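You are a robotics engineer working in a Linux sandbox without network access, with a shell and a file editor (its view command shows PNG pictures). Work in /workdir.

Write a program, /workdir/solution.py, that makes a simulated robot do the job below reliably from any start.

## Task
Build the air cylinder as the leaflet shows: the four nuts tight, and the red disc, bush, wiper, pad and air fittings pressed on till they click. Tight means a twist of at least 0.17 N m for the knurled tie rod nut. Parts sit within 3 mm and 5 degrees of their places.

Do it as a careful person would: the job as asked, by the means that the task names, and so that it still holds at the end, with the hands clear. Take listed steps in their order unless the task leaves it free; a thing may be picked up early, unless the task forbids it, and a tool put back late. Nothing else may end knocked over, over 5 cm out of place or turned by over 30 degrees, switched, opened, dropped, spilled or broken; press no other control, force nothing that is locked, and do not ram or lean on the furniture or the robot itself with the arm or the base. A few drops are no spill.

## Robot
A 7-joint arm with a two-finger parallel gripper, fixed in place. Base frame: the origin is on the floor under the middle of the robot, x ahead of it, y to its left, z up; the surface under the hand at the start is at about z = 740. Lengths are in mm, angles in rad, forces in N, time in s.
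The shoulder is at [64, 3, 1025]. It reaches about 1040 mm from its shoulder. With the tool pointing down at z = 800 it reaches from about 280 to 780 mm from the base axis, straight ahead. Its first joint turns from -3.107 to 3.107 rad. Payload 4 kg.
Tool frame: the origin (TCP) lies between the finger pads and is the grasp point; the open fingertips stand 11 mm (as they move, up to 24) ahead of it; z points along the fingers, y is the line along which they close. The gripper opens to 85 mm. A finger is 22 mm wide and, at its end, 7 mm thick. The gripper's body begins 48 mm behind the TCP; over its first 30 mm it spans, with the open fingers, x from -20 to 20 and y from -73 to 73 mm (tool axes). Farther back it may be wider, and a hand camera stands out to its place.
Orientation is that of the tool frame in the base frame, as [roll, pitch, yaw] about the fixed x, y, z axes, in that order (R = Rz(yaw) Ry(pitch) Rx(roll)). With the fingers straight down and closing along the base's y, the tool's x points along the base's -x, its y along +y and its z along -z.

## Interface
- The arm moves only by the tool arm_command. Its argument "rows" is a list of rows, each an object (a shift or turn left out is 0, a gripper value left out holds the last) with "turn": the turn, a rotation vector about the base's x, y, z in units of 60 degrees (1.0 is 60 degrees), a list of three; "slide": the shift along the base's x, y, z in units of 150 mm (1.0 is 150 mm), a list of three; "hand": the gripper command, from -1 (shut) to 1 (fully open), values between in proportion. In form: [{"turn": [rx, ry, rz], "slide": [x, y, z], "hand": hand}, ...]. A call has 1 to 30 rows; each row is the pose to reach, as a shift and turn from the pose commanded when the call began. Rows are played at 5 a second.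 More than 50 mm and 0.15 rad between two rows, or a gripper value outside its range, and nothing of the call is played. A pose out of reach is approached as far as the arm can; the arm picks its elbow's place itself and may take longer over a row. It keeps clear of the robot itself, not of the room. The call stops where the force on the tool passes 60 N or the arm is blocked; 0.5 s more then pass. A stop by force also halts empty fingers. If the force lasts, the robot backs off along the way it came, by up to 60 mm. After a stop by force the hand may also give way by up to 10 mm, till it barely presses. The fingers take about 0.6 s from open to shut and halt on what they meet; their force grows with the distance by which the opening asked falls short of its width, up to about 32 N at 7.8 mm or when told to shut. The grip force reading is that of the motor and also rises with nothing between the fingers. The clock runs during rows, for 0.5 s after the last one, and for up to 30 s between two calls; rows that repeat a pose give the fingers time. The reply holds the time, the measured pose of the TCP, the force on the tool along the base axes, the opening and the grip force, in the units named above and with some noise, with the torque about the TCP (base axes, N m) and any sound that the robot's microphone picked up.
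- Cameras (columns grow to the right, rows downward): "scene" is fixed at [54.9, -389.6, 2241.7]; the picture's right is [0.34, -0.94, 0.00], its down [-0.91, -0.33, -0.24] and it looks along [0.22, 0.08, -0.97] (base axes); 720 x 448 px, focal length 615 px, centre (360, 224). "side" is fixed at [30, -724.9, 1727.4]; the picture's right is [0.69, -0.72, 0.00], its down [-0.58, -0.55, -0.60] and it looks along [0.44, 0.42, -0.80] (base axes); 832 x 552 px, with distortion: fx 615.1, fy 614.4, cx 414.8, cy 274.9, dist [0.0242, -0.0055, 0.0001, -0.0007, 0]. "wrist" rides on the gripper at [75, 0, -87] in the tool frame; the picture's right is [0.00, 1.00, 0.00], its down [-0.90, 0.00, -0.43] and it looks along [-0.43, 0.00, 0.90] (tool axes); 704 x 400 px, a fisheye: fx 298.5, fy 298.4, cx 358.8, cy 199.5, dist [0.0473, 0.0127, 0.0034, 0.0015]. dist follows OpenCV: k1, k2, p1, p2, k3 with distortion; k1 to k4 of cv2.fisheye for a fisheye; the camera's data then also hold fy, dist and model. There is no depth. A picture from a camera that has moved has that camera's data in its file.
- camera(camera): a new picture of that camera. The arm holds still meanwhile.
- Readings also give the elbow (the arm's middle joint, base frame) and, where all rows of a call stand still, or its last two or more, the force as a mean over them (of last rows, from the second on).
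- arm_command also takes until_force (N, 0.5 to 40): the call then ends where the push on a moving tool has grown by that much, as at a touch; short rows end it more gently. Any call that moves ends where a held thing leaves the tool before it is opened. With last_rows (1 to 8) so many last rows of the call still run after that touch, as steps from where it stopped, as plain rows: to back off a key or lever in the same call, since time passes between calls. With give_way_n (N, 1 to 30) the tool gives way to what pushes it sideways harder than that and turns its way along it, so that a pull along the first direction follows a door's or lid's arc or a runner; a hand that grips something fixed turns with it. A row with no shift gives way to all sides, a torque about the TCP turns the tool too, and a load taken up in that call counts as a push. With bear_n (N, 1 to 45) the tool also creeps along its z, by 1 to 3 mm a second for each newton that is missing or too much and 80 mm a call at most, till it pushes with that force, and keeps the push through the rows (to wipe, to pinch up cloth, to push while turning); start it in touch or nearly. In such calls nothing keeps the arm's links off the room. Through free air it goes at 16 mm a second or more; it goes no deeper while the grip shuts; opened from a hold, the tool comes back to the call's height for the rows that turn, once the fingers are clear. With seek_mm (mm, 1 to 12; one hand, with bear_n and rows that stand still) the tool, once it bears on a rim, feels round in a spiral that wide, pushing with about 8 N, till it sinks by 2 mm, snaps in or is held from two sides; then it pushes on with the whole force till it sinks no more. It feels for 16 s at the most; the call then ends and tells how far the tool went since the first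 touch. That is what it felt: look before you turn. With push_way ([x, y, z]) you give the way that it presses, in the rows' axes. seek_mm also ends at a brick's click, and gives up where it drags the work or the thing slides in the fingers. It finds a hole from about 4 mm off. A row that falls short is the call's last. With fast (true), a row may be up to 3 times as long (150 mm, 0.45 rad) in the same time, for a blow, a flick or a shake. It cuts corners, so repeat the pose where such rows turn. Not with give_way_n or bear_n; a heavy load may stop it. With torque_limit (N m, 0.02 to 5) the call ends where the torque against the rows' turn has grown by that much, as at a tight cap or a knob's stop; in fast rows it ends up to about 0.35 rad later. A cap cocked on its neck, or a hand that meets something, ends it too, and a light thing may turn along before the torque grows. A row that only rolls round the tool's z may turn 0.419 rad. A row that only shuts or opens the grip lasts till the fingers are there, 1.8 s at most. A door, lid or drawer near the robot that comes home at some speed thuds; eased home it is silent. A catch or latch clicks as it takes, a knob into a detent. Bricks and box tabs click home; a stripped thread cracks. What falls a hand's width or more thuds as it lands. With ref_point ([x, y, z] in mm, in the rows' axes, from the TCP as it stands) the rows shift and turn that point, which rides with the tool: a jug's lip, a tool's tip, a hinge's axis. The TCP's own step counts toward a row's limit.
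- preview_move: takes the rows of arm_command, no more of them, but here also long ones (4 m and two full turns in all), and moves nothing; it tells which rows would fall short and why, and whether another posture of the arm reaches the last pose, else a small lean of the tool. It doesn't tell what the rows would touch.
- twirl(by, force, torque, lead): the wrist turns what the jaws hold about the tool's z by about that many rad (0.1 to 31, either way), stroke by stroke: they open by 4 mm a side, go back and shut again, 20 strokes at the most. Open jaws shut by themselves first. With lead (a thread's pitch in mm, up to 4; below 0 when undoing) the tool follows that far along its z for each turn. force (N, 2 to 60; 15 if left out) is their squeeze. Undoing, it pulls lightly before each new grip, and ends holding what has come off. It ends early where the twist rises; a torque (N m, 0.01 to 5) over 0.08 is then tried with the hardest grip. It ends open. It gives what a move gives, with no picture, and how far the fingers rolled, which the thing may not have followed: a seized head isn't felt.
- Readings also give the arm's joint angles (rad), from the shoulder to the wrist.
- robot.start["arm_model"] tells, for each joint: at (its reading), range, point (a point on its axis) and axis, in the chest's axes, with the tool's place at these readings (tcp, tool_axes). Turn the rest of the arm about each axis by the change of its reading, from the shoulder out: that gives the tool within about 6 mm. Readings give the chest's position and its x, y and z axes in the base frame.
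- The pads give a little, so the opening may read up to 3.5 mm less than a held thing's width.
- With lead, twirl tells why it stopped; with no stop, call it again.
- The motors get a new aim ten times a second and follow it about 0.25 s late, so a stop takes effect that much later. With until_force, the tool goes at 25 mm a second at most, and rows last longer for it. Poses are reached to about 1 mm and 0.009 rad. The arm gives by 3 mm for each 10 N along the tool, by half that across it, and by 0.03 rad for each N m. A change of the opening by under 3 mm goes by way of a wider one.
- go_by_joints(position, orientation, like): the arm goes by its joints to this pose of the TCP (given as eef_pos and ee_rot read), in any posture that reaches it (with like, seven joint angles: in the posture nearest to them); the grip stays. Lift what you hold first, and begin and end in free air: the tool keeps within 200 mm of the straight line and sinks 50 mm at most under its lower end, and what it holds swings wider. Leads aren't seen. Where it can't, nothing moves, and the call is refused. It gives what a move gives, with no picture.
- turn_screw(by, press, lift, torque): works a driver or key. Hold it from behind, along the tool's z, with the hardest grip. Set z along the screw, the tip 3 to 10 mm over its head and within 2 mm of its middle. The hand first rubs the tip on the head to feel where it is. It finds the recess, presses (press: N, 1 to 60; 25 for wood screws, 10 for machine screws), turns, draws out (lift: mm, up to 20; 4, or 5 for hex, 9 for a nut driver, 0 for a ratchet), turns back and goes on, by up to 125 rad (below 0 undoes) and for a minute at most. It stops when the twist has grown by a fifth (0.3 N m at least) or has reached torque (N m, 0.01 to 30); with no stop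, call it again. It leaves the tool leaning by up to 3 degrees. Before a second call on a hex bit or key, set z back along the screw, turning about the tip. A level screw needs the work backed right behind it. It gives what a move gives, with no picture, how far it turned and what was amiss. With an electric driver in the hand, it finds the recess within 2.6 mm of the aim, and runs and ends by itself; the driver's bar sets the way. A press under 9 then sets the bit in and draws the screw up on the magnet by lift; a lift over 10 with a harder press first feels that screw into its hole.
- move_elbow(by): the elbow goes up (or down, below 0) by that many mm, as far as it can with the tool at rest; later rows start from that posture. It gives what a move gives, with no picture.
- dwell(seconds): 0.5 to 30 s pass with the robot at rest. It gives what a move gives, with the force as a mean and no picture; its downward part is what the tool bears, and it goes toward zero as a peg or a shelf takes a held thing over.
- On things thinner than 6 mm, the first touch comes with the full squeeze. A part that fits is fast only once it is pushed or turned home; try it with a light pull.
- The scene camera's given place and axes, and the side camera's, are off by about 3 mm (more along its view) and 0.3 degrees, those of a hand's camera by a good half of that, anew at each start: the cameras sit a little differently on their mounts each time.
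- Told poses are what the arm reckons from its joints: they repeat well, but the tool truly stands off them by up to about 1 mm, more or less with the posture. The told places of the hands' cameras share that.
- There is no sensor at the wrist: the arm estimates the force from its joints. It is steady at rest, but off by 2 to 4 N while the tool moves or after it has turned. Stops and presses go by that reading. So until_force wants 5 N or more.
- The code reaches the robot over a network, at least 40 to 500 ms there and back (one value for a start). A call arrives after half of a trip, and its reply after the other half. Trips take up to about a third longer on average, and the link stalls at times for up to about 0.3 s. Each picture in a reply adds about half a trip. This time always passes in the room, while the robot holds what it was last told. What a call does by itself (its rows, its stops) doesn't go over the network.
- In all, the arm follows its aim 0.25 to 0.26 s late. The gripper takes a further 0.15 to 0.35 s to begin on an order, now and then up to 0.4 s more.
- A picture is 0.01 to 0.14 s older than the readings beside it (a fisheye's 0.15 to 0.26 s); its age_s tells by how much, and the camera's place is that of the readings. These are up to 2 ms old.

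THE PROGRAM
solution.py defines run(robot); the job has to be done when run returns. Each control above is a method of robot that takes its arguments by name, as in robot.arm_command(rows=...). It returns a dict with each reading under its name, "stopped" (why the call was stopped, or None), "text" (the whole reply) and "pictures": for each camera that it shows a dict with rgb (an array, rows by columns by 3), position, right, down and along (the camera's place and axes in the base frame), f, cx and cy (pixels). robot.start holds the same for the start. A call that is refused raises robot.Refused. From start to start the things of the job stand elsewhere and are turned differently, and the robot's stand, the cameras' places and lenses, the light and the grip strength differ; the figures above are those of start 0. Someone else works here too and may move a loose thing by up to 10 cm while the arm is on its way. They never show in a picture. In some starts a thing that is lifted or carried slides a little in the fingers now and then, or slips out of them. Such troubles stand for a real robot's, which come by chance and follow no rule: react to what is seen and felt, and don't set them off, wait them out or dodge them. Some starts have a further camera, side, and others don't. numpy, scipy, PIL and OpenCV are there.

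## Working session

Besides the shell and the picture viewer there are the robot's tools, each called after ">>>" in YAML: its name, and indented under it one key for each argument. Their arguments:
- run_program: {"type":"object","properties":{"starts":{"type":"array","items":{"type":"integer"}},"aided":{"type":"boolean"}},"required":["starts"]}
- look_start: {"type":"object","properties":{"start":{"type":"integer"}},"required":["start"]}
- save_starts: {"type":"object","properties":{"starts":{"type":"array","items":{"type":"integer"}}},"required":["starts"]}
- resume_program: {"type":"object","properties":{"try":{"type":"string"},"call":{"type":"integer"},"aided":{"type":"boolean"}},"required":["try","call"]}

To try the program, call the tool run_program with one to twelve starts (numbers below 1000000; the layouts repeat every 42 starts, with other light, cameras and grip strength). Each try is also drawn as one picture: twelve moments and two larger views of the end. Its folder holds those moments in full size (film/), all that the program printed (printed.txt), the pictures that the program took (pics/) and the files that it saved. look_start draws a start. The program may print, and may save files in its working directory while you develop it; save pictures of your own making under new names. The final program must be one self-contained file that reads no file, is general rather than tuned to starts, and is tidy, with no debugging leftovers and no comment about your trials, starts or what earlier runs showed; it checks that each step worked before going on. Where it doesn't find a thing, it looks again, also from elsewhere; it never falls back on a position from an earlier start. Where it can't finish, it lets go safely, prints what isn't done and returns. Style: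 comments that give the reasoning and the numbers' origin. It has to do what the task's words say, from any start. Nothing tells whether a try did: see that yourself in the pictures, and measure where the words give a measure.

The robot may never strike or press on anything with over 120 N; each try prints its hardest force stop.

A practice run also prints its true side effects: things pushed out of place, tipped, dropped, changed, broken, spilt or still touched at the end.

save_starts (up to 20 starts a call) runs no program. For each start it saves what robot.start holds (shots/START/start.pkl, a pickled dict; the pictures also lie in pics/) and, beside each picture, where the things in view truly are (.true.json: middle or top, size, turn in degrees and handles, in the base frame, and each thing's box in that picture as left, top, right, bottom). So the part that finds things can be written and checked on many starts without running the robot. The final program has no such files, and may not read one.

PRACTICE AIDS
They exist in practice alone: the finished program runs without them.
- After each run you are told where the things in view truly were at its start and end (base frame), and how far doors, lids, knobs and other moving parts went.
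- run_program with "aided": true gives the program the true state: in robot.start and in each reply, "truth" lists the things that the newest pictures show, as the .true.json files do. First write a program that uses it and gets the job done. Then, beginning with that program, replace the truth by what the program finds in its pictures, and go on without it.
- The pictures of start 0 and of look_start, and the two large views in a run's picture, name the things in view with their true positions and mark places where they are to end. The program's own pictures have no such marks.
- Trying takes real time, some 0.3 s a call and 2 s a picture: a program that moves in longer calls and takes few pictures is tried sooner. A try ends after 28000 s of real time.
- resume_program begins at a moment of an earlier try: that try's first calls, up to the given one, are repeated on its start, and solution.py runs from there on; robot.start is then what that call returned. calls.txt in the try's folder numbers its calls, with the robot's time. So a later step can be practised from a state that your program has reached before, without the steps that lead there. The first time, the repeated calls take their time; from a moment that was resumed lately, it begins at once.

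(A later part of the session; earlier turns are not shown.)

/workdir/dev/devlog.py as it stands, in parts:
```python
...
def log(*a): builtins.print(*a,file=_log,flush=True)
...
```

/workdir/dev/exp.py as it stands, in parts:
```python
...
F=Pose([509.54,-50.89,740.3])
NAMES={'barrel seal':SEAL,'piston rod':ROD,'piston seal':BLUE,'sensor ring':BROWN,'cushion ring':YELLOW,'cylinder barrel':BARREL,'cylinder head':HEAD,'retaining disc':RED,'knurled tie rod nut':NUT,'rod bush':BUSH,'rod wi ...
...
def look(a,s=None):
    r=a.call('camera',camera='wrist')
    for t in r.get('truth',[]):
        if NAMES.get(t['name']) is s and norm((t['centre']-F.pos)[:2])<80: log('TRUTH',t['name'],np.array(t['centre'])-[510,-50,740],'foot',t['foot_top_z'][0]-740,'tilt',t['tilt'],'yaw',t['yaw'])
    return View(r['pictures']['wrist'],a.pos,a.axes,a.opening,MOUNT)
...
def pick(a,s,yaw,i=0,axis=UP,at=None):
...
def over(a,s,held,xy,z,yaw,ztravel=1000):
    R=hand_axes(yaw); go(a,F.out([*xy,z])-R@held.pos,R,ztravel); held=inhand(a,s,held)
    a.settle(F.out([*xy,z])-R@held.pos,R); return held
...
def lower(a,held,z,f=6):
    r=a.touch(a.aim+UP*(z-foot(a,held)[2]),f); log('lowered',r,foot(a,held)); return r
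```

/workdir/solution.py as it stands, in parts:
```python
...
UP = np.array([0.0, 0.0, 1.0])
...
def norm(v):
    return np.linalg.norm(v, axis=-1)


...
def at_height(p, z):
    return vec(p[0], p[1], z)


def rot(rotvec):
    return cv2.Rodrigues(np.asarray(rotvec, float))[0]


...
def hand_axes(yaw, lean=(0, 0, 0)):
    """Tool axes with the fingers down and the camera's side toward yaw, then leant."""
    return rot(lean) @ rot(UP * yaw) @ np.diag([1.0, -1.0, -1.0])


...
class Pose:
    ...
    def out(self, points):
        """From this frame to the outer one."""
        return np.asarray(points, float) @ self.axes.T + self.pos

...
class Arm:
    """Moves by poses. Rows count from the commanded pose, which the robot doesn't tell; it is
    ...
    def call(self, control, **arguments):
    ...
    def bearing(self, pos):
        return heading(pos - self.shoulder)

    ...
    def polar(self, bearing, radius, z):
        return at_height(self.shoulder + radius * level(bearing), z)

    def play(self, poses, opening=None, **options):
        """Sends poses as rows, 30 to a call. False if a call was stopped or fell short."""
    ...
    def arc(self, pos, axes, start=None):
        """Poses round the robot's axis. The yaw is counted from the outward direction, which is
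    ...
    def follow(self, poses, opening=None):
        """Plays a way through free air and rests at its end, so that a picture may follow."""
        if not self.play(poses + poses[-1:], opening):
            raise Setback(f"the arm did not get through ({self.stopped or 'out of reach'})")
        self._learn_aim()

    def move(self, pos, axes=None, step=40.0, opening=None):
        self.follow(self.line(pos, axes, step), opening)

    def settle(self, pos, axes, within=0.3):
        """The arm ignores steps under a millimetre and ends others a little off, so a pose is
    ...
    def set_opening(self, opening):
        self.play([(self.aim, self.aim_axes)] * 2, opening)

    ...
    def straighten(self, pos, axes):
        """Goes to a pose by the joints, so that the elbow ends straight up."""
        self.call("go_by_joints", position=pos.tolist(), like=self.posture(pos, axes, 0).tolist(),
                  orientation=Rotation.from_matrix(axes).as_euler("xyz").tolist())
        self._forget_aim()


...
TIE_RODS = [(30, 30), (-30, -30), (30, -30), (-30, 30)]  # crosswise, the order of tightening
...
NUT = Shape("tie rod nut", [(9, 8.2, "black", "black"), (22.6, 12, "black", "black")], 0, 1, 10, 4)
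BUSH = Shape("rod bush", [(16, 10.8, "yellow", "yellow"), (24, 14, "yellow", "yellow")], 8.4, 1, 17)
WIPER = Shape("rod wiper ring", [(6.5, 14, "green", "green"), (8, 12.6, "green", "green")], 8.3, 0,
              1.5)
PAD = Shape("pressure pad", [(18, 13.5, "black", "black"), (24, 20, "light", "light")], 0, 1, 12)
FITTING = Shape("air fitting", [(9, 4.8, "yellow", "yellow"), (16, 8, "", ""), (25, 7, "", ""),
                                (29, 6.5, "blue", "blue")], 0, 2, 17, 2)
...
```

```bash
cd /workdir/dev; cat e3.py e5.py; head -5 ../runs/006_start22/log.txt | cut -c1-200
```

```text
def run(robot):
    a=Arm(robot)
    pickle.dump(robot.start,open('start.pkl','wb'))
    def pose(b):
        axes=hand_axes(b+np.pi/2)@rot([0,0.445,0])
        cam=a.polar(b,500,1100)
        return cam-axes@[75,0,-87],axes
    bs=np.radians(np.arange(-90,101,19))
    b0=a.bearing(a.pos)
    a.straighten(a.polar(b0,400,1100),hand_axes(b0+np.pi/2))
    for b in (bs if b0<0 else bs[::-1]):
        a.follow(a.arc(*pose(b))); a.call('camera',camera='wrist')
    a.follow(a.arc(a.polar(0,450,1000),hand_axes(0)))
    for d in ([0.3,0,0],[0.3,0.5,0],[2,0,1],[0,0,-30],[0,0,0]):
        log('settle',a.polar(0,450,1000)+d); a.settle(a.polar(0,450,1000)+d,hand_axes(0))
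    for o in (60,50,30,0): a.set_opening(o); a.call('camera',camera='wrist')
MOUNT=np.zeros(6)
def look(a): return View(a.call('camera',camera='wrist')['pictures']['wrist'],a.pos,a.axes,a.opening,MOUNT)
def run(robot):
    global MOUNT
    a=Arm(robot)
    T=robot.start['truth']
    F=Pose([506,-58,740])
    a.straighten(vec(450,-58,1050),hand_axes(0))
    a.follow(a.arc(vec(506,-58,930),hand_axes(-2.7)))
    views=[]
    for y in (-2.7,-1.57,0,1.57,2.7):
        a.follow(a.arc(vec(506,-58,915),hand_axes(y))); views.append(look(a))
    F,MOUNT,n=calibrate(views,F,MOUNT,False)
    a.follow(a.arc(F.out([0,62,175]),hand_axes(1.57)),0)
    a.move(F.out([0,62,32+24+8]))
    a.touch(F.out([0,62,32+24-5]),6,2)
    z=a.pos[2]-24; look(a)
    a.move(a.pos+[0,0,8]); a.move(F.out([0,62,175])); a.move(F.out([0,105,175])); a.move(F.out([0,105,32]));a.touch(F.out([0,105,19]),6,2)
    log('lug',z,'bench',a.pos[2]-24)
    F.pos[2]=a.pos[2]-24
    a.move(a.pos+[0,0,8]); a.move(F.out([0,105,200]),opening=85)
    F,MOUNT,n=calibrate(views,F,MOUNT,True)
    def view(target,dist,yaw,tilt):
        R=hand_axes(yaw)@rot([0,tilt,0]); p=np.array(target)-R@unit([-0.43,0,0.9])*dist-R@[75,0,-87]
        a.follow(a.arc(at_height(p,950),R)); a.move(p); v=look(a); a.move(at_height(p,950)); return v
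    v2=[view(F.out([0,0,50]),260,y,t) for y,t in ((1.57,0.45),(1.57,-0.45),(-1.57,0.45),(-1.57,-0.45))]
    calibrate(views+v2,F,MOUNT,False)
    calibrate(views+v2,F,MOUNT,True)
    pickle.dump((F.pos,F.axes,MOUNT),open('cal.pkl','wb'))
    view([622,-397,758],190,-2.3,-0.65)
    view([622,-397,758],170,-2.3,0.3)
    view([315,-329,745],160,-1.57,-0.6)
    view([317,-239,745],170,-1.57,-0.6)
    view([371,-54,790],200,1.57,-0.6)
    view([335,190,745],170,1.57,-0.65)
  #1 go_by_joints  [452.9, -75.3, 1100.5] yaw 1.376 lean -0.004 -0.001 F [-0.3, -0.4, 0.5] o 85.1 0.1 q3 0.005 t 13.5  
  #2 20  [29.2, -500.6, 988.5] yaw 0.003 lean -0.000 -0.450 F [-2.0, 1.1, -0.1] o 85.1 0.0 q3 0.48 t 18.6  
  #3 pic
  #4 5  [195.0, -482.3, 989.1] yaw 0.331 lean 0.142 -0.416 F [-2.3, 0.4, -0.6] o 85.1 0.0 q3 0.356 t 21.3  
  #5 pic
```

```bash
cd /workdir/dev; cat > e10.py <<'E'
def run(robot):
    t0=_time.time()
    a=Arm(robot)
    pickle.dump(robot.start['truth'],open('truth.pkl','wb'))
    def pose(b):
        axes=hand_axes(b+np.pi/2)@rot([0,0.445,0])
        cam=a.polar(b,520,1100)
        return cam-axes@[75,0,-87],axes
    bs=np.radians(np.arange(-96,97,16))
    b0=a.bearing(a.pos)
    a.straighten(a.polar(b0,400,1100),hand_axes(b0+np.pi/2))
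    for b in (bs if b0<0 else bs[::-1]):
        a.follow(a.arc(*pose(b))); a.call('camera',camera='wrist')
    log('real',t0,_time.time()-t0)
E
cat src/*.py devlog.py e10.py > ../solution.py
```

```text
(no output)
```

>>> run_program:
  starts: [0,2,3,4,5,7,10,11,13,14,23,31]
  aided: true

```text
start 0: the program ran to its end; ended at 32 s after 27 calls; force stops 0; side effects: none; picture: runs/019_start0/film.png
truly, at the start (base frame, mm): barrel seal middle [516.0, -38.0, 747.0], turned -99.0 degrees; piston rod middle [268.0, -316.0, 756.0], turned 75.0 degrees; piston seal middle [521.0, 56.0, 752.0], turned -94.0 degrees; sensor ring middle [627.0, 125.0, 743.0], turned -98.0 degrees; cushion ring middle [299.0, 27.0, 743.0], turned -77.0 degrees; cylinder barrel middle [582.0, -301.0, 772.0], turned 68.0 degrees; cylinder head middle [667.0, -541.0, 758.0], turned -14.0 degrees; retaining disc middle [430.0, -15.0, 752.0], turned -93.0 degrees; knurled tie rod nut middle [289.0, -271.0, 751.0], turned 58.0 degrees; knurled tie rod nut middle [591.0, -208.0, 751.0], turned -5.0 degrees; knurled tie rod nut middle [331.0, -169.0, 751.0], turned 103.0 degrees; knurled tie rod nut middle [276.0, -496.0, 751.0], turned -140.0 degrees; rod bush middle [279.0, -355.0, 752.0], turned -71.0 degrees; rod wiper ring middle [331.0, 148.0, 744.0], turned -101.0 degrees; pressure pad middle [337.0, -39.0, 752.0], turned -15.0 degrees; air fitting middle [505.0, -355.0, 755.0], turned -68.0 degrees
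truly, at the end (base frame, mm): barrel seal middle [516.0, -38.0, 747.0], turned -99.0 degrees; piston rod middle [268.0, -316.0, 756.0], turned 75.0 degrees; piston seal middle [521.0, 56.0, 752.0], turned -94.0 degrees; sensor ring middle [627.0, 125.0, 743.0], turned -98.0 degrees; cushion ring middle [299.0, 27.0, 743.0], turned -77.0 degrees; cylinder barrel middle [582.0, -301.0, 772.0], turned 68.0 degrees; cylinder head middle [667.0, -541.0, 758.0], turned -14.0 degrees; retaining disc middle [430.0, -15.0, 752.0], turned -93.0 degrees; knurled tie rod nut middle [289.0, -271.0, 751.0], turned 58.0 degrees; knurled tie rod nut middle [591.0, -208.0, 751.0], turned -5.0 degrees; knurled tie rod nut middle [331.0, -169.0, 751.0], turned 103.0 degrees; knurled tie rod nut middle [276.0, -496.0, 751.0], turned -140.0 degrees; rod bush middle [279.0, -355.0, 752.0], turned -71.0 degrees; rod wiper ring middle [331.0, 148.0, 744.0], turned -101.0 degrees; pressure pad middle [337.0, -39.0, 752.0], turned -15.0 degrees; air fitting middle [505.0, -355.0, 755.0], turned -68.0 degrees

start 2: the program ran to its end; ended at 36 s after 27 calls; force stops 0; side effects: none; picture: runs/019_start2/film.png
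truly, at the start (base frame, mm): barrel seal middle [449.0, 428.0, 750.0], turned -45.0 degrees; piston rod middle [553.0, -20.0, 808.0], turned 129.0 degrees; piston seal middle [430.0, 511.0, 744.0], turned -45.0 degrees; sensor ring middle [376.0, 579.0, 743.0], turned -43.0 degrees; cushion ring middle [251.0, 372.0, 743.0], turned -76.0 degrees; cylinder barrel middle [865.0, -23.0, 772.0], turned -133.0 degrees; cylinder head middle [754.0, 130.0, 758.0], turned 2.0 degrees; retaining disc middle [382.0, 361.0, 752.0], turned -45.0 degrees; knurled tie rod nut middle [529.0, 82.0, 751.0], turned -128.0 degrees; knurled tie rod nut middle [423.0, 163.0, 751.0], turned -70.0 degrees; knurled tie rod nut middle [508.0, 384.0, 751.0], turned 121.0 degrees; knurled tie rod nut middle [370.0, 127.0, 751.0], turned 33.0 degrees; rod bush middle [427.0, 235.0, 752.0], turned 12.0 degrees; rod wiper ring middle [315.0, 325.0, 744.0], turned -62.0 degrees; pressure pad middle [259.0, 263.0, 752.0], turned -155.0 degrees; air fitting middle [625.0, -76.0, 755.0], turned 55.0 degrees
truly, at the end (base frame, mm): barrel seal middle [449.0, 428.0, 750.0], turned -45.0 degrees; piston rod middle [553.0, -20.0, 808.0], turned 129.0 degrees; piston seal middle [430.0, 511.0, 744.0], turned -45.0 degrees; sensor ring middle [376.0, 579.0, 743.0], turned -43.0 degrees; cushion ring middle [251.0, 372.0, 743.0], turned -76.0 degrees; cylinder barrel middle [865.0, -23.0, 772.0], turned -133.0 degrees; cylinder head middle [754.0, 130.0, 758.0], turned 2.0 degrees; retaining disc middle [382.0, 361.0, 752.0], turned -45.0 degrees; knurled tie rod nut middle [529.0, 82.0, 751.0], turned -128.0 degrees; knurled tie rod nut middle [423.0, 163.0, 751.0], turned -70.0 degrees; knurled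 tie rod nut middle [508.0, 384.0, 751.0], turned 121.0 degrees; knurled tie rod nut middle [370.0, 127.0, 751.0], turned 33.0 degrees; rod bush middle [427.0, 235.0, 752.0], turned 12.0 degrees; rod wiper ring middle [315.0, 325.0, 744.0], turned -62.0 degrees; pressure pad middle [259.0, 263.0, 752.0], turned -155.0 degrees; air fitting middle [625.0, -76.0, 755.0], turned 55.0 degrees

start 3: the program ran to its end; ended at 40 s after 27 calls; force stops 0; side effects: none; picture: runs/019_start3/film.png
truly, at the start (base frame, mm): barrel seal middle [577.0, -49.0, 742.0], turned -92.0 degrees; piston rod middle [295.0, -81.0, 808.0], turned 48.0 degrees; piston seal middle [503.0, 145.0, 751.0], turned -62.0 degrees; sensor ring middle [612.0, 215.0, 743.0], turned -70.0 degrees; cushion ring middle [411.0, 129.0, 750.0], turned -82.0 degrees; cylinder barrel middle [524.0, -341.0, 772.0], turned -91.0 degrees; cylinder head middle [595.0, -465.0, 758.0], turned 103.0 degrees; retaining disc middle [422.0, 39.0, 752.0], turned -93.0 degrees; knurled tie rod nut middle [312.0, 87.0, 751.0], turned -2.0 degrees; knurled tie rod nut middle [432.0, -34.0, 751.0], turned -49.0 degrees; knurled tie rod nut middle [276.0, -376.0, 751.0], turned 75.0 degrees; knurled tie rod nut middle [271.0, -453.0, 751.0], turned 62.0 degrees; rod bush middle [358.0, -238.0, 752.0], turned -129.0 degrees; rod wiper ring middle [435.0, 195.0, 752.0], turned -99.0 degrees; pressure pad middle [353.0, 218.0, 752.0], turned 115.0 degrees; air fitting middle [347.0, -328.0, 755.0], turned 91.0 degrees
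truly, at the end (base frame, mm): barrel seal middle [577.0, -49.0, 742.0], turned -92.0 degrees; piston rod middle [295.0, -81.0, 808.0], turned 48.0 degrees; piston seal middle [503.0, 145.0, 751.0], turned -62.0 degrees; sensor ring middle [612.0, 215.0, 743.0], turned -70.0 degrees; cushion ring middle [411.0, 129.0, 750.0], turned -82.0 degrees; cylinder barrel middle [524.0, -341.0, 772.0], turned -91.0 degrees; cylinder head middle [595.0, -465.0, 758.0], turned 103.0 degrees; retaining disc middle [422.0, 39.0, 752.0], turned -93.0 degrees; knurled tie rod nut middle [312.0, 87.0, 751.0], turned -2.0 degrees; knurled tie rod nut middle [432.0, -34.0, 751.0], turned -49.0 degrees; knurled tie rod nut middle [276.0, -376.0, 751.0], turned 75.0 degrees; knurled tie rod nut middle [271.0, -453.0, 751.0], turned 62.0 degrees; rod bush middle [358.0, -238.0, 752.0], turned -129.0 degrees; rod wiper ring middle [435.0, 195.0, 752.0], turned -99.0 degrees; pressure pad middle [353.0, 218.0, 752.0], turned 115.0 degrees; air fitting middle [347.0, -328.0, 755.0], turned 91.0 degrees

start 4: the program ran to its end; ended at 26 s after 27 calls; force stops 0; side effects: none; picture: runs/019_start4/film.png
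truly, at the start (base frame, mm): barrel seal middle [467.0, 566.0, 742.0], turned -44.0 degrees; piston rod middle [467.0, 140.0, 756.0], turned -7.0 degrees; piston seal middle [271.0, 648.0, 750.0], turned -43.0 degrees; sensor ring middle [321.0, 770.0, 743.0], turned -68.0 degrees; cushion ring middle [176.0, 517.0, 743.0], turned -37.0 degrees; cylinder barrel middle [773.0, 131.0, 772.0], turned -6.0 degrees; cylinder head middle [714.0, 271.0, 758.0], turned -54.0 degrees; retaining disc middle [311.0, 502.0, 752.0], turned -45.0 degrees; knurled tie rod nut middle [384.0, 236.0, 751.0], turned 50.0 degrees; knurled tie rod nut middle [269.0, 334.0, 751.0], turned 175.0 degrees; knurled tie rod nut middle [329.0, 394.0, 751.0], turned -170.0 degrees; knurled tie rod nut middle [634.0, 337.0, 751.0], turned 142.0 degrees; rod bush middle [544.0, 103.0, 752.0], turned 164.0 degrees; rod wiper ring middle [225.0, 495.0, 744.0], turned -46.0 degrees; pressure pad middle [392.0, 467.0, 752.0], turned -87.0 degrees; air fitting middle [556.0, 334.0, 755.0], turned 168.0 degrees
truly, at the end (base frame, mm): barrel seal middle [467.0, 566.0, 742.0], turned -44.0 degrees; piston rod middle [467.0, 140.0, 756.0], turned -7.0 degrees; piston seal middle [271.0, 648.0, 750.0], turned -43.0 degrees; sensor ring middle [321.0, 770.0, 743.0], turned -68.0 degrees; cushion ring middle [176.0, 517.0, 743.0], turned -37.0 degrees; cylinder barrel middle [773.0, 131.0, 772.0], turned -6.0 degrees; cylinder head middle [714.0, 271.0, 758.0], turned -54.0 degrees; retaining disc middle [311.0, 502.0, 752.0], turned -45.0 degrees; knurled tie rod nut middle [384.0, 236.0, 751.0], turned 50.0 degrees; knurled tie rod nut middle [269.0, 334.0, 751.0], turned 175.0 degrees; knurled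 tie rod nut middle [329.0, 394.0, 751.0], turned -170.0 degrees; knurled tie rod nut middle [634.0, 337.0, 751.0], turned 142.0 degrees; rod bush middle [544.0, 103.0, 752.0], turned 164.0 degrees; rod wiper ring middle [225.0, 495.0, 744.0], turned -46.0 degrees; pressure pad middle [392.0, 467.0, 752.0], turned -87.0 degrees; air fitting middle [556.0, 334.0, 755.0], turned 168.0 degrees

start 5: the program ran to its end; ended at 42 s after 27 calls; force stops 0; side effects: none; picture: runs/019_start5/film.png
truly, at the start (base frame, mm): barrel seal middle [541.0, 212.0, 748.0], turned -89.0 degrees; piston rod middle [267.0, -35.0, 808.0], turned 24.0 degrees; piston seal middle [517.0, 308.0, 752.0], turned -98.0 degrees; sensor ring middle [613.0, 367.0, 743.0], turned -81.0 degrees; cushion ring middle [360.0, 158.0, 743.0], turned -99.0 degrees; cylinder barrel middle [364.0, 33.0, 772.0], turned -51.0 degrees; cylinder head middle [644.0, -298.0, 758.0], turned -131.0 degrees; retaining disc middle [425.0, 185.0, 752.0], turned -90.0 degrees; knurled tie rod nut middle [589.0, -21.0, 751.0], turned 29.0 degrees; knurled tie rod nut middle [249.0, -204.0, 751.0], turned 74.0 degrees; knurled tie rod nut middle [364.0, 210.0, 751.0], turned -5.0 degrees; knurled tie rod nut middle [344.0, -191.0, 751.0], turned 161.0 degrees; rod bush middle [328.0, -265.0, 752.0], turned -66.0 degrees; rod wiper ring middle [339.0, 260.0, 744.0], turned -116.0 degrees; pressure pad middle [259.0, -140.0, 752.0], turned -23.0 degrees; air fitting middle [523.0, -198.0, 755.0], turned -24.0 degrees
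truly, at the end (base frame, mm): barrel seal middle [541.0, 212.0, 748.0], turned -89.0 degrees; piston rod middle [267.0, -35.0, 808.0], turned 24.0 degrees; piston seal middle [517.0, 308.0, 752.0], turned -98.0 degrees; sensor ring middle [613.0, 367.0, 743.0], turned -81.0 degrees; cushion ring middle [360.0, 158.0, 743.0], turned -99.0 degrees; cylinder barrel middle [364.0, 33.0, 772.0], turned -51.0 degrees; cylinder head middle [644.0, -298.0, 758.0], turned -131.0 degrees; retaining disc middle [425.0, 185.0, 752.0], turned -90.0 degrees; knurled tie rod nut middle [589.0, -21.0, 751.0], turned 29.0 degrees; knurled tie rod nut middle [249.0, -204.0, 751.0], turned 74.0 degrees; knurled tie rod nut middle [364.0, 210.0, 751.0], turned -5.0 degrees; knurled tie rod nut middle [344.0, -191.0, 751.0], turned 161.0 degrees; rod bush middle [328.0, -265.0, 752.0], turned -66.0 degrees; rod wiper ring middle [339.0, 260.0, 744.0], turned -116.0 degrees; pressure pad middle [259.0, -140.0, 752.0], turned -23.0 degrees; air fitting middle [523.0, -198.0, 755.0], turned -24.0 degrees

start 7: the program ran to its end; ended at 30 s after 27 calls; force stops 0; side effects: none; picture: runs/019_start7/film.png
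truly, at the start (base frame, mm): barrel seal middle [457.0, 410.0, 749.0], turned -42.0 degrees; piston rod middle [708.0, 194.0, 808.0], turned -34.0 degrees; piston seal middle [498.0, 542.0, 744.0], turned -67.0 degrees; sensor ring middle [441.0, 601.0, 743.0], turned -7.0 degrees; cushion ring middle [326.0, 423.0, 751.0], turned -59.0 degrees; cylinder barrel middle [824.0, -81.0, 772.0], turned -147.0 degrees; cylinder head middle [557.0, -10.0, 758.0], turned -55.0 degrees; retaining disc middle [382.0, 361.0, 752.0], turned -45.0 degrees; knurled tie rod nut middle [434.0, 192.0, 751.0], turned 99.0 degrees; knurled tie rod nut middle [386.0, 271.0, 751.0], turned -78.0 degrees; knurled tie rod nut middle [251.0, 406.0, 751.0], turned -145.0 degrees; knurled tie rod nut middle [366.0, 180.0, 751.0], turned 136.0 degrees; rod bush middle [349.0, 239.0, 752.0], turned -55.0 degrees; rod wiper ring middle [241.0, 339.0, 744.0], turned -64.0 degrees; pressure pad middle [282.0, 221.0, 752.0], turned 17.0 degrees; air fitting middle [847.0, 133.0, 755.0], turned -15.0 degrees
truly, at the end (base frame, mm): barrel seal middle [457.0, 410.0, 749.0], turned -42.0 degrees; piston rod middle [708.0, 194.0, 808.0], turned -34.0 degrees; piston seal middle [498.0, 542.0, 744.0], turned -67.0 degrees; sensor ring middle [441.0, 601.0, 743.0], turned -7.0 degrees; cushion ring middle [326.0, 423.0, 751.0], turned -59.0 degrees; cylinder barrel middle [824.0, -81.0, 772.0], turned -147.0 degrees; cylinder head middle [557.0, -10.0, 758.0], turned -55.0 degrees; retaining disc middle [382.0, 361.0, 752.0], turned -45.0 degrees; knurled tie rod nut middle [434.0, 192.0, 751.0], turned 99.0 degrees; knurled tie rod nut middle [386.0, 271.0, 751.0], turned -78.0 degrees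; knurled tie rod nut middle [251.0, 406.0, 751.0], turned -145.0 degrees; knurled tie rod nut middle [366.0, 180.0, 751.0], turned 136.0 degrees; rod bush middle [349.0, 239.0, 752.0], turned -55.0 degrees; rod wiper ring middle [241.0, 339.0, 744.0], turned -64.0 degrees; pressure pad middle [282.0, 221.0, 752.0], turned 17.0 degrees; air fitting middle [847.0, 133.0, 755.0], turned -15.0 degrees

start 10: the program ran to its end; ended at 39 s after 27 calls; force stops 0; side effects: none; picture: runs/019_start10/film.png
truly, at the start (base frame, mm): barrel seal middle [552.0, 16.0, 747.0], turned -89.0 degrees; piston rod middle [590.0, -396.0, 756.0], turned 51.0 degrees; piston seal middle [617.0, 139.0, 744.0], turned -124.0 degrees; sensor ring middle [698.0, 139.0, 743.0], turned -110.0 degrees; cushion ring middle [488.0, 130.0, 750.0], turned -93.0 degrees; cylinder barrel middle [605.0, -320.0, 772.0], turned -73.0 degrees; cylinder head middle [336.0, -531.0, 758.0], turned -6.0 degrees; retaining disc middle [477.0, 37.0, 752.0], turned -93.0 degrees; knurled tie rod nut middle [402.0, -78.0, 751.0], turned -106.0 degrees; knurled tie rod nut middle [615.0, -230.0, 751.0], turned -71.0 degrees; knurled tie rod nut middle [605.0, -63.0, 751.0], turned -64.0 degrees; knurled tie rod nut middle [375.0, 31.0, 751.0], turned 98.0 degrees; rod bush middle [379.0, -225.0, 752.0], turned -145.0 degrees; rod wiper ring middle [408.0, 140.0, 744.0], turned -87.0 degrees; pressure pad middle [341.0, 101.0, 752.0], turned 25.0 degrees; air fitting middle [605.0, -520.0, 755.0], turned 89.0 degrees
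truly, at the end (base frame, mm): barrel seal middle [552.0, 16.0, 747.0], turned -89.0 degrees; piston rod middle [590.0, -396.0, 756.0], turned 51.0 degrees; piston seal middle [617.0, 139.0, 744.0], turned -124.0 degrees; sensor ring middle [698.0, 139.0, 743.0], turned -110.0 degrees; cushion ring middle [488.0, 130.0, 750.0], turned -93.0 degrees; cylinder barrel middle [605.0, -320.0, 772.0], turned -73.0 degrees; cylinder head middle [336.0, -531.0, 758.0], turned -6.0 degrees; retaining disc middle [477.0, 37.0, 752.0], turned -93.0 degrees; knurled tie rod nut middle [402.0, -78.0, 751.0], turned -106.0 degrees; knurled tie rod nut middle [615.0, -230.0, 751.0], turned -71.0 degrees; knurled tie rod nut middle [605.0, -63.0, 751.0], turned -64.0 degrees; knurled tie rod nut middle [375.0, 31.0, 751.0], turned 98.0 degrees; rod bush middle [379.0, -225.0, 752.0], turned -145.0 degrees; rod wiper ring middle [408.0, 140.0, 744.0], turned -87.0 degrees; pressure pad middle [341.0, 101.0, 752.0], turned 25.0 degrees; air fitting middle [605.0, -520.0, 755.0], turned 89.0 degrees

start 11: the program ran to its end; ended at 43 s after 27 calls; force stops 0; side effects: none; picture: runs/019_start11/film.png
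truly, at the start (base frame, mm): barrel seal middle [474.0, -321.0, 747.0], turned -105.0 degrees; piston rod middle [190.0, -333.0, 756.0], turned -2.0 degrees; piston seal middle [563.0, -272.0, 750.0], turned -138.0 degrees; sensor ring middle [670.0, -249.0, 743.0], turned -157.0 degrees; cushion ring middle [440.0, -162.0, 743.0], turned -147.0 degrees; cylinder barrel middle [16.0, -499.0, 772.0], turned 110.0 degrees; cylinder head middle [164.0, -704.0, 758.0], turned -48.0 degrees; retaining disc middle [428.0, -241.0, 752.0], turned -139.0 degrees; knurled tie rod nut middle [223.0, -292.0, 751.0], turned 39.0 degrees; knurled tie rod nut middle [175.0, -264.0, 751.0], turned 94.0 degrees; knurled tie rod nut middle [206.0, -579.0, 751.0], turned -22.0 degrees; knurled tie rod nut middle [56.0, -718.0, 751.0], turned 7.0 degrees; rod bush middle [443.0, -415.0, 752.0], turned -124.0 degrees; rod wiper ring middle [523.0, -199.0, 744.0], turned -114.0 degrees; pressure pad middle [474.0, -76.0, 752.0], turned 17.0 degrees; air fitting middle [275.0, -454.0, 765.0], turned 137.0 degrees
truly, at the end (base frame, mm): barrel seal middle [474.0, -321.0, 747.0], turned -105.0 degrees; piston rod middle [190.0, -333.0, 756.0], turned -2.0 degrees; piston seal middle [563.0, -272.0, 750.0], turned -138.0 degrees; sensor ring middle [670.0, -249.0, 743.0], turned -157.0 degrees; cushion ring middle [440.0, -162.0, 743.0], turned -147.0 degrees; cylinder barrel middle [16.0, -499.0, 772.0], turned 110.0 degrees; cylinder head middle [164.0, -704.0, 758.0], turned -48.0 degrees; retaining disc middle [428.0, -241.0, 752.0], turned -139.0 degrees; knurled tie rod nut middle [223.0, -292.0, 751.0], turned 39.0 degrees; knurled tie rod nut middle [175.0, -264.0, 751.0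], turned 94.0 degrees; knurled tie rod nut middle [206.0, -579.0, 751.0], turned -22.0 degrees; knurled tie rod nut middle [56.0, -718.0, 751.0], turned 7.0 degrees; rod bush middle [443.0, -415.0, 752.0], turned -124.0 degrees; rod wiper ring middle [523.0, -199.0, 744.0], turned -114.0 degrees; pressure pad middle [474.0, -76.0, 752.0], turned 17.0 degrees; air fitting middle [275.0, -454.0, 765.0], turned 137.0 degrees

start 13: the program ran to its end; ended at 46 s after 27 calls; force stops 0; side effects: none; picture: runs/019_start13/film.png
truly, at the start (base frame, mm): barrel seal middle [371.0, 479.0, 749.0], turned -45.0 degrees; piston rod middle [432.0, 130.0, 808.0], turned 178.0 degrees; piston seal middle [427.0, 568.0, 744.0], turned -18.0 degrees; sensor ring middle [387.0, 670.0, 743.0], turned -19.0 degrees; cushion ring middle [249.0, 366.0, 743.0], turned -64.0 degrees; cylinder barrel middle [811.0, 2.0, 772.0], turned -157.0 degrees; cylinder head middle [812.0, 178.0, 758.0], turned -153.0 degrees; retaining disc middle [345.0, 392.0, 752.0], turned -49.0 degrees; knurled tie rod nut middle [318.0, 191.0, 751.0], turned -157.0 degrees; knurled tie rod nut middle [560.0, 41.0, 751.0], turned -62.0 degrees; knurled tie rod nut middle [699.0, 274.0, 751.0], turned 104.0 degrees; knurled tie rod nut middle [639.0, 246.0, 751.0], turned 106.0 degrees; rod bush middle [571.0, -43.0, 752.0], turned -153.0 degrees; rod wiper ring middle [192.0, 467.0, 744.0], turned -67.0 degrees; pressure pad middle [524.0, 468.0, 752.0], turned 166.0 degrees; air fitting middle [629.0, 339.0, 755.0], turned 110.0 degrees
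truly, at the end (base frame, mm): barrel seal middle [371.0, 479.0, 749.0], turned -45.0 degrees; piston rod middle [432.0, 130.0, 808.0], turned 178.0 degrees; piston seal middle [427.0, 568.0, 744.0], turned -18.0 degrees; sensor ring middle [387.0, 670.0, 743.0], turned -19.0 degrees; cushion ring middle [249.0, 366.0, 743.0], turned -64.0 degrees; cylinder barrel middle [811.0, 2.0, 772.0], turned -157.0 degrees; cylinder head middle [812.0, 178.0, 758.0], turned -153.0 degrees; retaining disc middle [345.0, 392.0, 752.0], turned -49.0 degrees; knurled tie rod nut middle [318.0, 191.0, 751.0], turned -157.0 degrees; knurled tie rod nut middle [560.0, 41.0, 751.0], turned -62.0 degrees; knurled tie rod nut middle [699.0, 274.0, 751.0], turned 104.0 degrees; knurled tie rod nut middle [639.0, 246.0, 751.0], turned 106.0 degrees; rod bush middle [571.0, -43.0, 752.0], turned -153.0 degrees; rod wiper ring middle [192.0, 467.0, 744.0], turned -67.0 degrees; pressure pad middle [524.0, 468.0, 752.0], turned 166.0 degrees; air fitting middle [629.0, 339.0, 755.0], turned 110.0 degrees

start 14: the program ran to its end; ended at 33 s after 27 calls; force stops 0; side effects: none; picture: runs/019_start14/film.png
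truly, at the start (base frame, mm): barrel seal middle [379.0, 599.0, 748.0], turned -40.0 degrees; piston rod middle [310.0, 345.0, 808.0], turned 139.0 degrees; piston seal middle [342.0, 683.0, 744.0], turned -47.0 degrees; sensor ring middle [293.0, 738.0, 743.0], turned -58.0 degrees; cushion ring middle [246.0, 524.0, 743.0], turned -50.0 degrees; cylinder barrel middle [620.0, 403.0, 772.0], turned 118.0 degrees; cylinder head middle [693.0, 292.0, 758.0], turned -37.0 degrees; retaining disc middle [313.0, 496.0, 752.0], turned -46.0 degrees; knurled tie rod nut middle [221.0, 479.0, 751.0], turned -47.0 degrees; knurled tie rod nut middle [455.0, 155.0, 751.0], turned -22.0 degrees; knurled tie rod nut middle [385.0, 284.0, 751.0], turned 3.0 degrees; knurled tie rod nut middle [815.0, 357.0, 751.0], turned 74.0 degrees; rod bush middle [717.0, 73.0, 752.0], turned 25.0 degrees; rod wiper ring middle [226.0, 640.0, 744.0], turned -77.0 degrees; pressure pad middle [152.0, 507.0, 752.0], turned -166.0 degrees; air fitting middle [530.0, 321.0, 755.0], turned 119.0 degrees
truly, at the end (base frame, mm): barrel seal middle [379.0, 599.0, 748.0], turned -40.0 degrees; piston rod middle [310.0, 345.0, 808.0], turned 139.0 degrees; piston seal middle [342.0, 683.0, 744.0], turned -47.0 degrees; sensor ring middle [293.0, 738.0, 743.0], turned -58.0 degrees; cushion ring middle [246.0, 524.0, 743.0], turned -50.0 degrees; cylinder barrel middle [620.0, 403.0, 772.0], turned 118.0 degrees; cylinder head middle [693.0, 292.0, 758.0], turned -37.0 degrees; retaining disc middle [313.0, 496.0, 752.0], turned -46.0 degrees; knurled tie rod nut middle [221.0, 479.0, 751.0], turned -47.0 degrees; knurled tie rod nut middle [455.0, 155.0, 751.0], turned -22.0 degrees; knurled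 tie rod nut middle [385.0, 284.0, 751.0], turned 3.0 degrees; knurled tie rod nut middle [815.0, 357.0, 751.0], turned 74.0 degrees; rod bush middle [717.0, 73.0, 752.0], turned 25.0 degrees; rod wiper ring middle [226.0, 640.0, 744.0], turned -77.0 degrees; pressure pad middle [152.0, 507.0, 752.0], turned -166.0 degrees; air fitting middle [530.0, 321.0, 755.0], turned 119.0 degrees

start 23: the program ran to its end; ended at 46 s after 27 calls; force stops 0; side effects: none; picture: runs/019_start23/film.png
truly, at the start (base frame, mm): barrel seal middle [630.0, 41.0, 742.0], turned -103.0 degrees; piston rod middle [402.0, -276.0, 808.0], turned 46.0 degrees; piston seal middle [587.0, 155.0, 751.0], turned -87.0 degrees; sensor ring middle [663.0, 186.0, 743.0], turned -79.0 degrees; cushion ring middle [467.0, 167.0, 751.0], turned -59.0 degrees; cylinder barrel middle [384.0, -1.0, 772.0], turned -32.0 degrees; cylinder head middle [546.0, -447.0, 758.0], turned 88.0 degrees; retaining disc middle [474.0, 82.0, 752.0], turned -86.0 degrees; knurled tie rod nut middle [531.0, -228.0, 751.0], turned 156.0 degrees; knurled tie rod nut middle [318.0, -188.0, 751.0], turned 149.0 degrees; knurled tie rod nut middle [630.0, -202.0, 751.0], turned 75.0 degrees; knurled tie rod nut middle [599.0, -300.0, 751.0], turned 30.0 degrees; rod bush middle [378.0, -410.0, 752.0], turned 165.0 degrees; rod wiper ring middle [414.0, 251.0, 744.0], turned -101.0 degrees; pressure pad middle [356.0, 112.0, 752.0], turned -161.0 degrees; air fitting middle [628.0, -65.0, 747.0], turned 171.0 degrees
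truly, at the end (base frame, mm): barrel seal middle [630.0, 41.0, 742.0], turned -103.0 degrees; piston rod middle [402.0, -276.0, 808.0], turned 46.0 degrees; piston seal middle [587.0, 155.0, 751.0], turned -87.0 degrees; sensor ring middle [663.0, 186.0, 743.0], turned -79.0 degrees; cushion ring middle [467.0, 167.0, 751.0], turned -59.0 degrees; cylinder barrel middle [384.0, -1.0, 772.0], turned -32.0 degrees; cylinder head middle [546.0, -447.0, 758.0], turned 88.0 degrees; retaining disc middle [474.0, 82.0, 752.0], turned -86.0 degrees; knurled tie rod nut middle [531.0, -228.0, 751.0], turned 156.0 degrees; knurled tie rod nut middle [318.0, -188.0, 751.0], turned 149.0 degrees; knurled tie rod nut middle [630.0, -202.0, 751.0], turned 75.0 degrees; knurled tie rod nut middle [599.0, -300.0, 751.0], turned 30.0 degrees; rod bush middle [378.0, -410.0, 752.0], turned 165.0 degrees; rod wiper ring middle [414.0, 251.0, 744.0], turned -101.0 degrees; pressure pad middle [356.0, 112.0, 752.0], turned -161.0 degrees; air fitting middle [628.0, -65.0, 747.0], turned 171.0 degrees

start 31: the program ran to its end; ended at 31 s after 27 calls; force stops 0; side effects: none; picture: runs/019_start31/film.png
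truly, at the start (base frame, mm): barrel seal middle [375.0, 574.0, 750.0], turned -42.0 degrees; piston rod middle [333.0, 280.0, 808.0], turned 49.0 degrees; piston seal middle [446.0, 614.0, 744.0], turned -24.0 degrees; sensor ring middle [365.0, 730.0, 743.0], turned -40.0 degrees; cushion ring middle [191.0, 546.0, 743.0], turned -64.0 degrees; cylinder barrel middle [672.0, 281.0, 772.0], turned 156.0 degrees; cylinder head middle [789.0, 148.0, 758.0], turned -92.0 degrees; retaining disc middle [311.0, 502.0, 752.0], turned -45.0 degrees; knurled tie rod nut middle [527.0, 497.0, 751.0], turned -12.0 degrees; knurled tie rod nut middle [206.0, 452.0, 751.0], turned -107.0 degrees; knurled tie rod nut middle [258.0, 354.0, 751.0], turned -112.0 degrees; knurled tie rod nut middle [412.0, 311.0, 751.0], turned 151.0 degrees; rod bush middle [328.0, 376.0, 752.0], turned 12.0 degrees; rod wiper ring middle [128.0, 515.0, 744.0], turned -42.0 degrees; pressure pad middle [460.0, 145.0, 752.0], turned -171.0 degrees; air fitting middle [576.0, 316.0, 755.0], turned 21.0 degrees
truly, at the end (base frame, mm): barrel seal middle [375.0, 574.0, 750.0], turned -42.0 degrees; piston rod middle [333.0, 280.0, 808.0], turned 49.0 degrees; piston seal middle [446.0, 614.0, 744.0], turned -24.0 degrees; sensor ring middle [365.0, 730.0, 743.0], turned -40.0 degrees; cushion ring middle [191.0, 546.0, 743.0], turned -64.0 degrees; cylinder barrel middle [672.0, 281.0, 772.0], turned 156.0 degrees; cylinder head middle [789.0, 148.0, 758.0], turned -92.0 degrees; retaining disc middle [311.0, 502.0, 752.0], turned -45.0 degrees; knurled tie rod nut middle [527.0, 497.0, 751.0], turned -12.0 degrees; knurled tie rod nut middle [206.0, 452.0, 751.0], turned -107.0 degrees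; knurled tie rod nut middle [258.0, 354.0, 751.0], turned -112.0 degrees; knurled tie rod nut middle [412.0, 311.0, 751.0], turned 151.0 degrees; rod bush middle [328.0, 376.0, 752.0], turned 12.0 degrees; rod wiper ring middle [128.0, 515.0, 744.0], turned -42.0 degrees; pressure pad middle [460.0, 145.0, 752.0], turned -171.0 degrees; air fitting middle [576.0, 316.0, 755.0], turned 21.0 degrees
```

```bash
cd /workdir; grep -H real runs/019*/log.txt; tail -4 runs/019_start0/log.txt; ls -la --time-style=full-iso runs/019*/film.png | cut -c30-
```

```text
runs/019_start0/log.txt:real 1797999891.9828672 38.10746932029724
runs/019_start10/log.txt:real 1797999855.5649495 46.70732259750366
runs/019_start11/log.txt:real 1797999820.7571342 53.47311210632324
runs/019_start13/log.txt:real 1797999820.4626951 53.53269147872925
runs/019_start14/log.txt:real 1797999886.7582355 40.37921142578125
runs/019_start2/log.txt:real 1797999892.6060119 39.56549572944641
runs/019_start23/log.txt:real 1797999821.0601614 55.48311805725098
runs/019_start3/log.txt:real 1797999893.6069894 38.65456581115723
runs/019_start31/log.txt:real 1797999853.690495 43.73193144798279
runs/019_start4/log.txt:real 1797999817.1717858 39.31573152542114
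runs/019_start5/log.txt:real 1797999860.866516 49.02930045127869
runs/019_start7/log.txt:real 1797999861.7280207 42.185816049575806
  #25 pic
  #26 5  [-24.3, -513.9, 988.8] yaw -0.103 lean -0.045 -0.441 F [-2.3, -2.8, 3.4] o 85.0 0.1 q3 0.349 t 32.4  
  #27 pic
real 1797999891.9828672 38.10746932029724
002 1970-01-01 00:00:00.000000000 +0000 runs/019_start0/film.png
686 1970-01-01 00:00:00.000000000 +0000 runs/019_start10/film.png
033 1970-01-01 00:00:00.000000000 +0000 runs/019_start11/film.png
708 1970-01-01 00:00:00.000000000 +0000 runs/019_start13/film.png
305 1970-01-01 00:00:00.000000000 +0000 runs/019_start14/film.png
392 1970-01-01 00:00:00.000000000 +0000 runs/019_start2/film.png
741 1970-01-01 00:00:00.000000000 +0000 runs/019_start23/film.png
112 1970-01-01 00:00:00.000000000 +0000 runs/019_start3/film.png
779 1970-01-01 00:00:00.000000000 +0000 runs/019_start31/film.png
155 1970-01-01 00:00:00.000000000 +0000 runs/019_start4/film.png
179 1970-01-01 00:00:00.000000000 +0000 runs/019_start5/film.png
927 1970-01-01 00:00:00.000000000 +0000 runs/019_start7/film.png
```

```bash
cd /workdir/dev
cat > e9.py <<'E'
def run(robot):
    a=Arm(robot); a.opening_asked=34; s=NUT; NUT.tips=14.5
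    def tq(): log('   TQ',a.reply['torque'],a.reply.get('mean force'))
    def lk(xy):
        for t in a.call('camera',camera='wrist')['truth']:
            if NAMES.get(t['name']) is NUT and norm((t['centre']-F.out([*xy,0]))[:2])<8: log('TRUTH',t['foot_top_z'][0]-740,t['yaw'])
    a.move(a.aim+UP*50); a.straighten(F.out([0,0,240]),hand_axes(0))
    for i,xy in ((0,(30,30)),(1,(30,-30)),(2,(-30,30))):
        h=pick(a,s,0,i); y=2.356; h=over(a,s,h,xy,138,y,980); lower(a,h,110); lk(xy)
        p=a.aim.copy(); b=a.bearing(p); y0=y; left=35.5
        while left>0.01:
            d=min(left,y0-(b-2.9)); n=int(d/0.43)+1
            ok=a.play([(p-UP*0.2*d*k/n,hand_axes(y0-d*k/n)) for k in list(range(1,n+1))+[n]],fast=True); left-=d; p=p-UP*0.2*d; y0-=d
            tq(); a.set_opening(31); tq()
            if not ok or left<=0.01: break
            n=int((b+2.9-y0)/0.43)+1
            a.play([(p,hand_axes(y0+(b+2.9-y0)*k/n)) for k in list(range(1,n+1))+[n]],fast=True); y0=b+2.9; a.set_opening(14)
        lk(xy)
        a.move(a.aim+UP*50)
    for i,xy in enumerate(TIE_RODS):
        y=2.356; R=hand_axes(y); p=F.out([*xy,156])
        a.follow(a.arc(F.out([*xy,200]),R),opening=32); a.settle(p,R); tq(); a.set_opening(0); tq()
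        for k in range(14 if i<2 else 7):
            y-=0.25 if i<2 else 0.5; a.move(p,hand_axes(y)); tq(); lk(xy)
        a.set_opening(32); tq(); lk(xy)
        a.move(a.aim+UP*50)
    for s,z0,z1,xy in ((BUSH,172,110,(0,0)),(WIPER,172,130,(0,0)),(PAD,172,145,(0,0)),(FITTING,135,103,(0,-58))):
        h=pick(a,s,0); h=over(a,s,h,xy,z0,-1.57,980); lower(a,h,z1); look(a,s)
        for f in (10,15,20):
            if 'heard' in a.reply: break
            lower(a,h,z1,f); look(a,s)
        a.set_opening(s.width+8); a.move(at_height(a.aim,980)); look(a,s)
E
cat src/*.py devlog.py exp.py e9.py > ../solution.py
```

```text
(no output)
```

>>> resume_program:
  try: "runs/016_start22"
  call: 280
  aided: true

```text
start 22: the program ran to its end; ended at 1378 s after 339 calls; force stops 0; side effects: none; picture: runs/020_start22/film.png
truly, at the start (base frame, mm): barrel seal middle [594.0, 104.0, 746.0], turned -91.0 degrees; piston rod middle [371.0, -54.0, 808.0], turned 90.0 degrees; piston seal middle [665.0, 145.0, 744.0], turned -87.0 degrees; sensor ring middle [570.0, 305.0, 751.0], turned -90.0 degrees; cushion ring middle [397.0, 163.0, 743.0], turned -103.0 degrees; cylinder barrel middle [552.0, -211.0, 772.0], turned -19.0 degrees; cylinder head middle [622.0, -397.0, 758.0], turned 171.0 degrees; retaining disc middle [470.0, 130.0, 752.0], turned -93.0 degrees; knurled tie rod nut middle [675.0, -3.0, 751.0], turned 165.0 degrees; knurled tie rod nut middle [315.0, -329.0, 751.0], turned -80.0 degrees; knurled tie rod nut middle [347.0, 122.0, 751.0], turned 80.0 degrees; knurled tie rod nut middle [415.0, -150.0, 751.0], turned 90.0 degrees; rod bush middle [667.0, -104.0, 752.0], turned 139.0 degrees; rod wiper ring middle [403.0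, 281.0, 744.0], turned -113.0 degrees; pressure pad middle [335.0, 190.0, 752.0], turned 178.0 degrees; air fitting middle [317.0, -239.0, 755.0], turned -15.0 degrees
truly, at the end (base frame, mm): barrel seal middle [510.0, -50.0, 774.0], turned 57.0 degrees; piston rod middle [510.0, -50.0, 836.0], turned 91.0 degrees; cylinder barrel middle [510.0, -50.0, 808.0], turned 71.0 degrees; cylinder head middle [509.0, -64.0, 852.0], turned -90.0 degrees; knurled tie rod nut middle [540.0, -20.0, 869.0], turned -88.0 degrees; knurled tie rod nut middle [540.0, -80.0, 869.0], turned 38.0 degrees; knurled tie rod nut middle [480.0, -20.0, 869.0], turned -162.0 degrees; knurled tie rod nut middle [480.0, -80.0, 869.0], turned -50.0 degrees; rod bush middle [509.0, -49.0, 866.0], turned 46.0 degrees; rod wiper ring middle [509.0, -49.0, 882.0], turned 163.0 degrees; pressure pad middle [510.0, -50.0, 903.0], turned 88.0 degrees; air fitting middle [509.0, -107.0, 865.0], turned -101.0 degrees; air fitting middle [505.0, -430.0, 755.0], turned 148.0 degrees; air cylinder leaflet middle [824.0, -96.0, 873.0], turned -88.0 degrees
```

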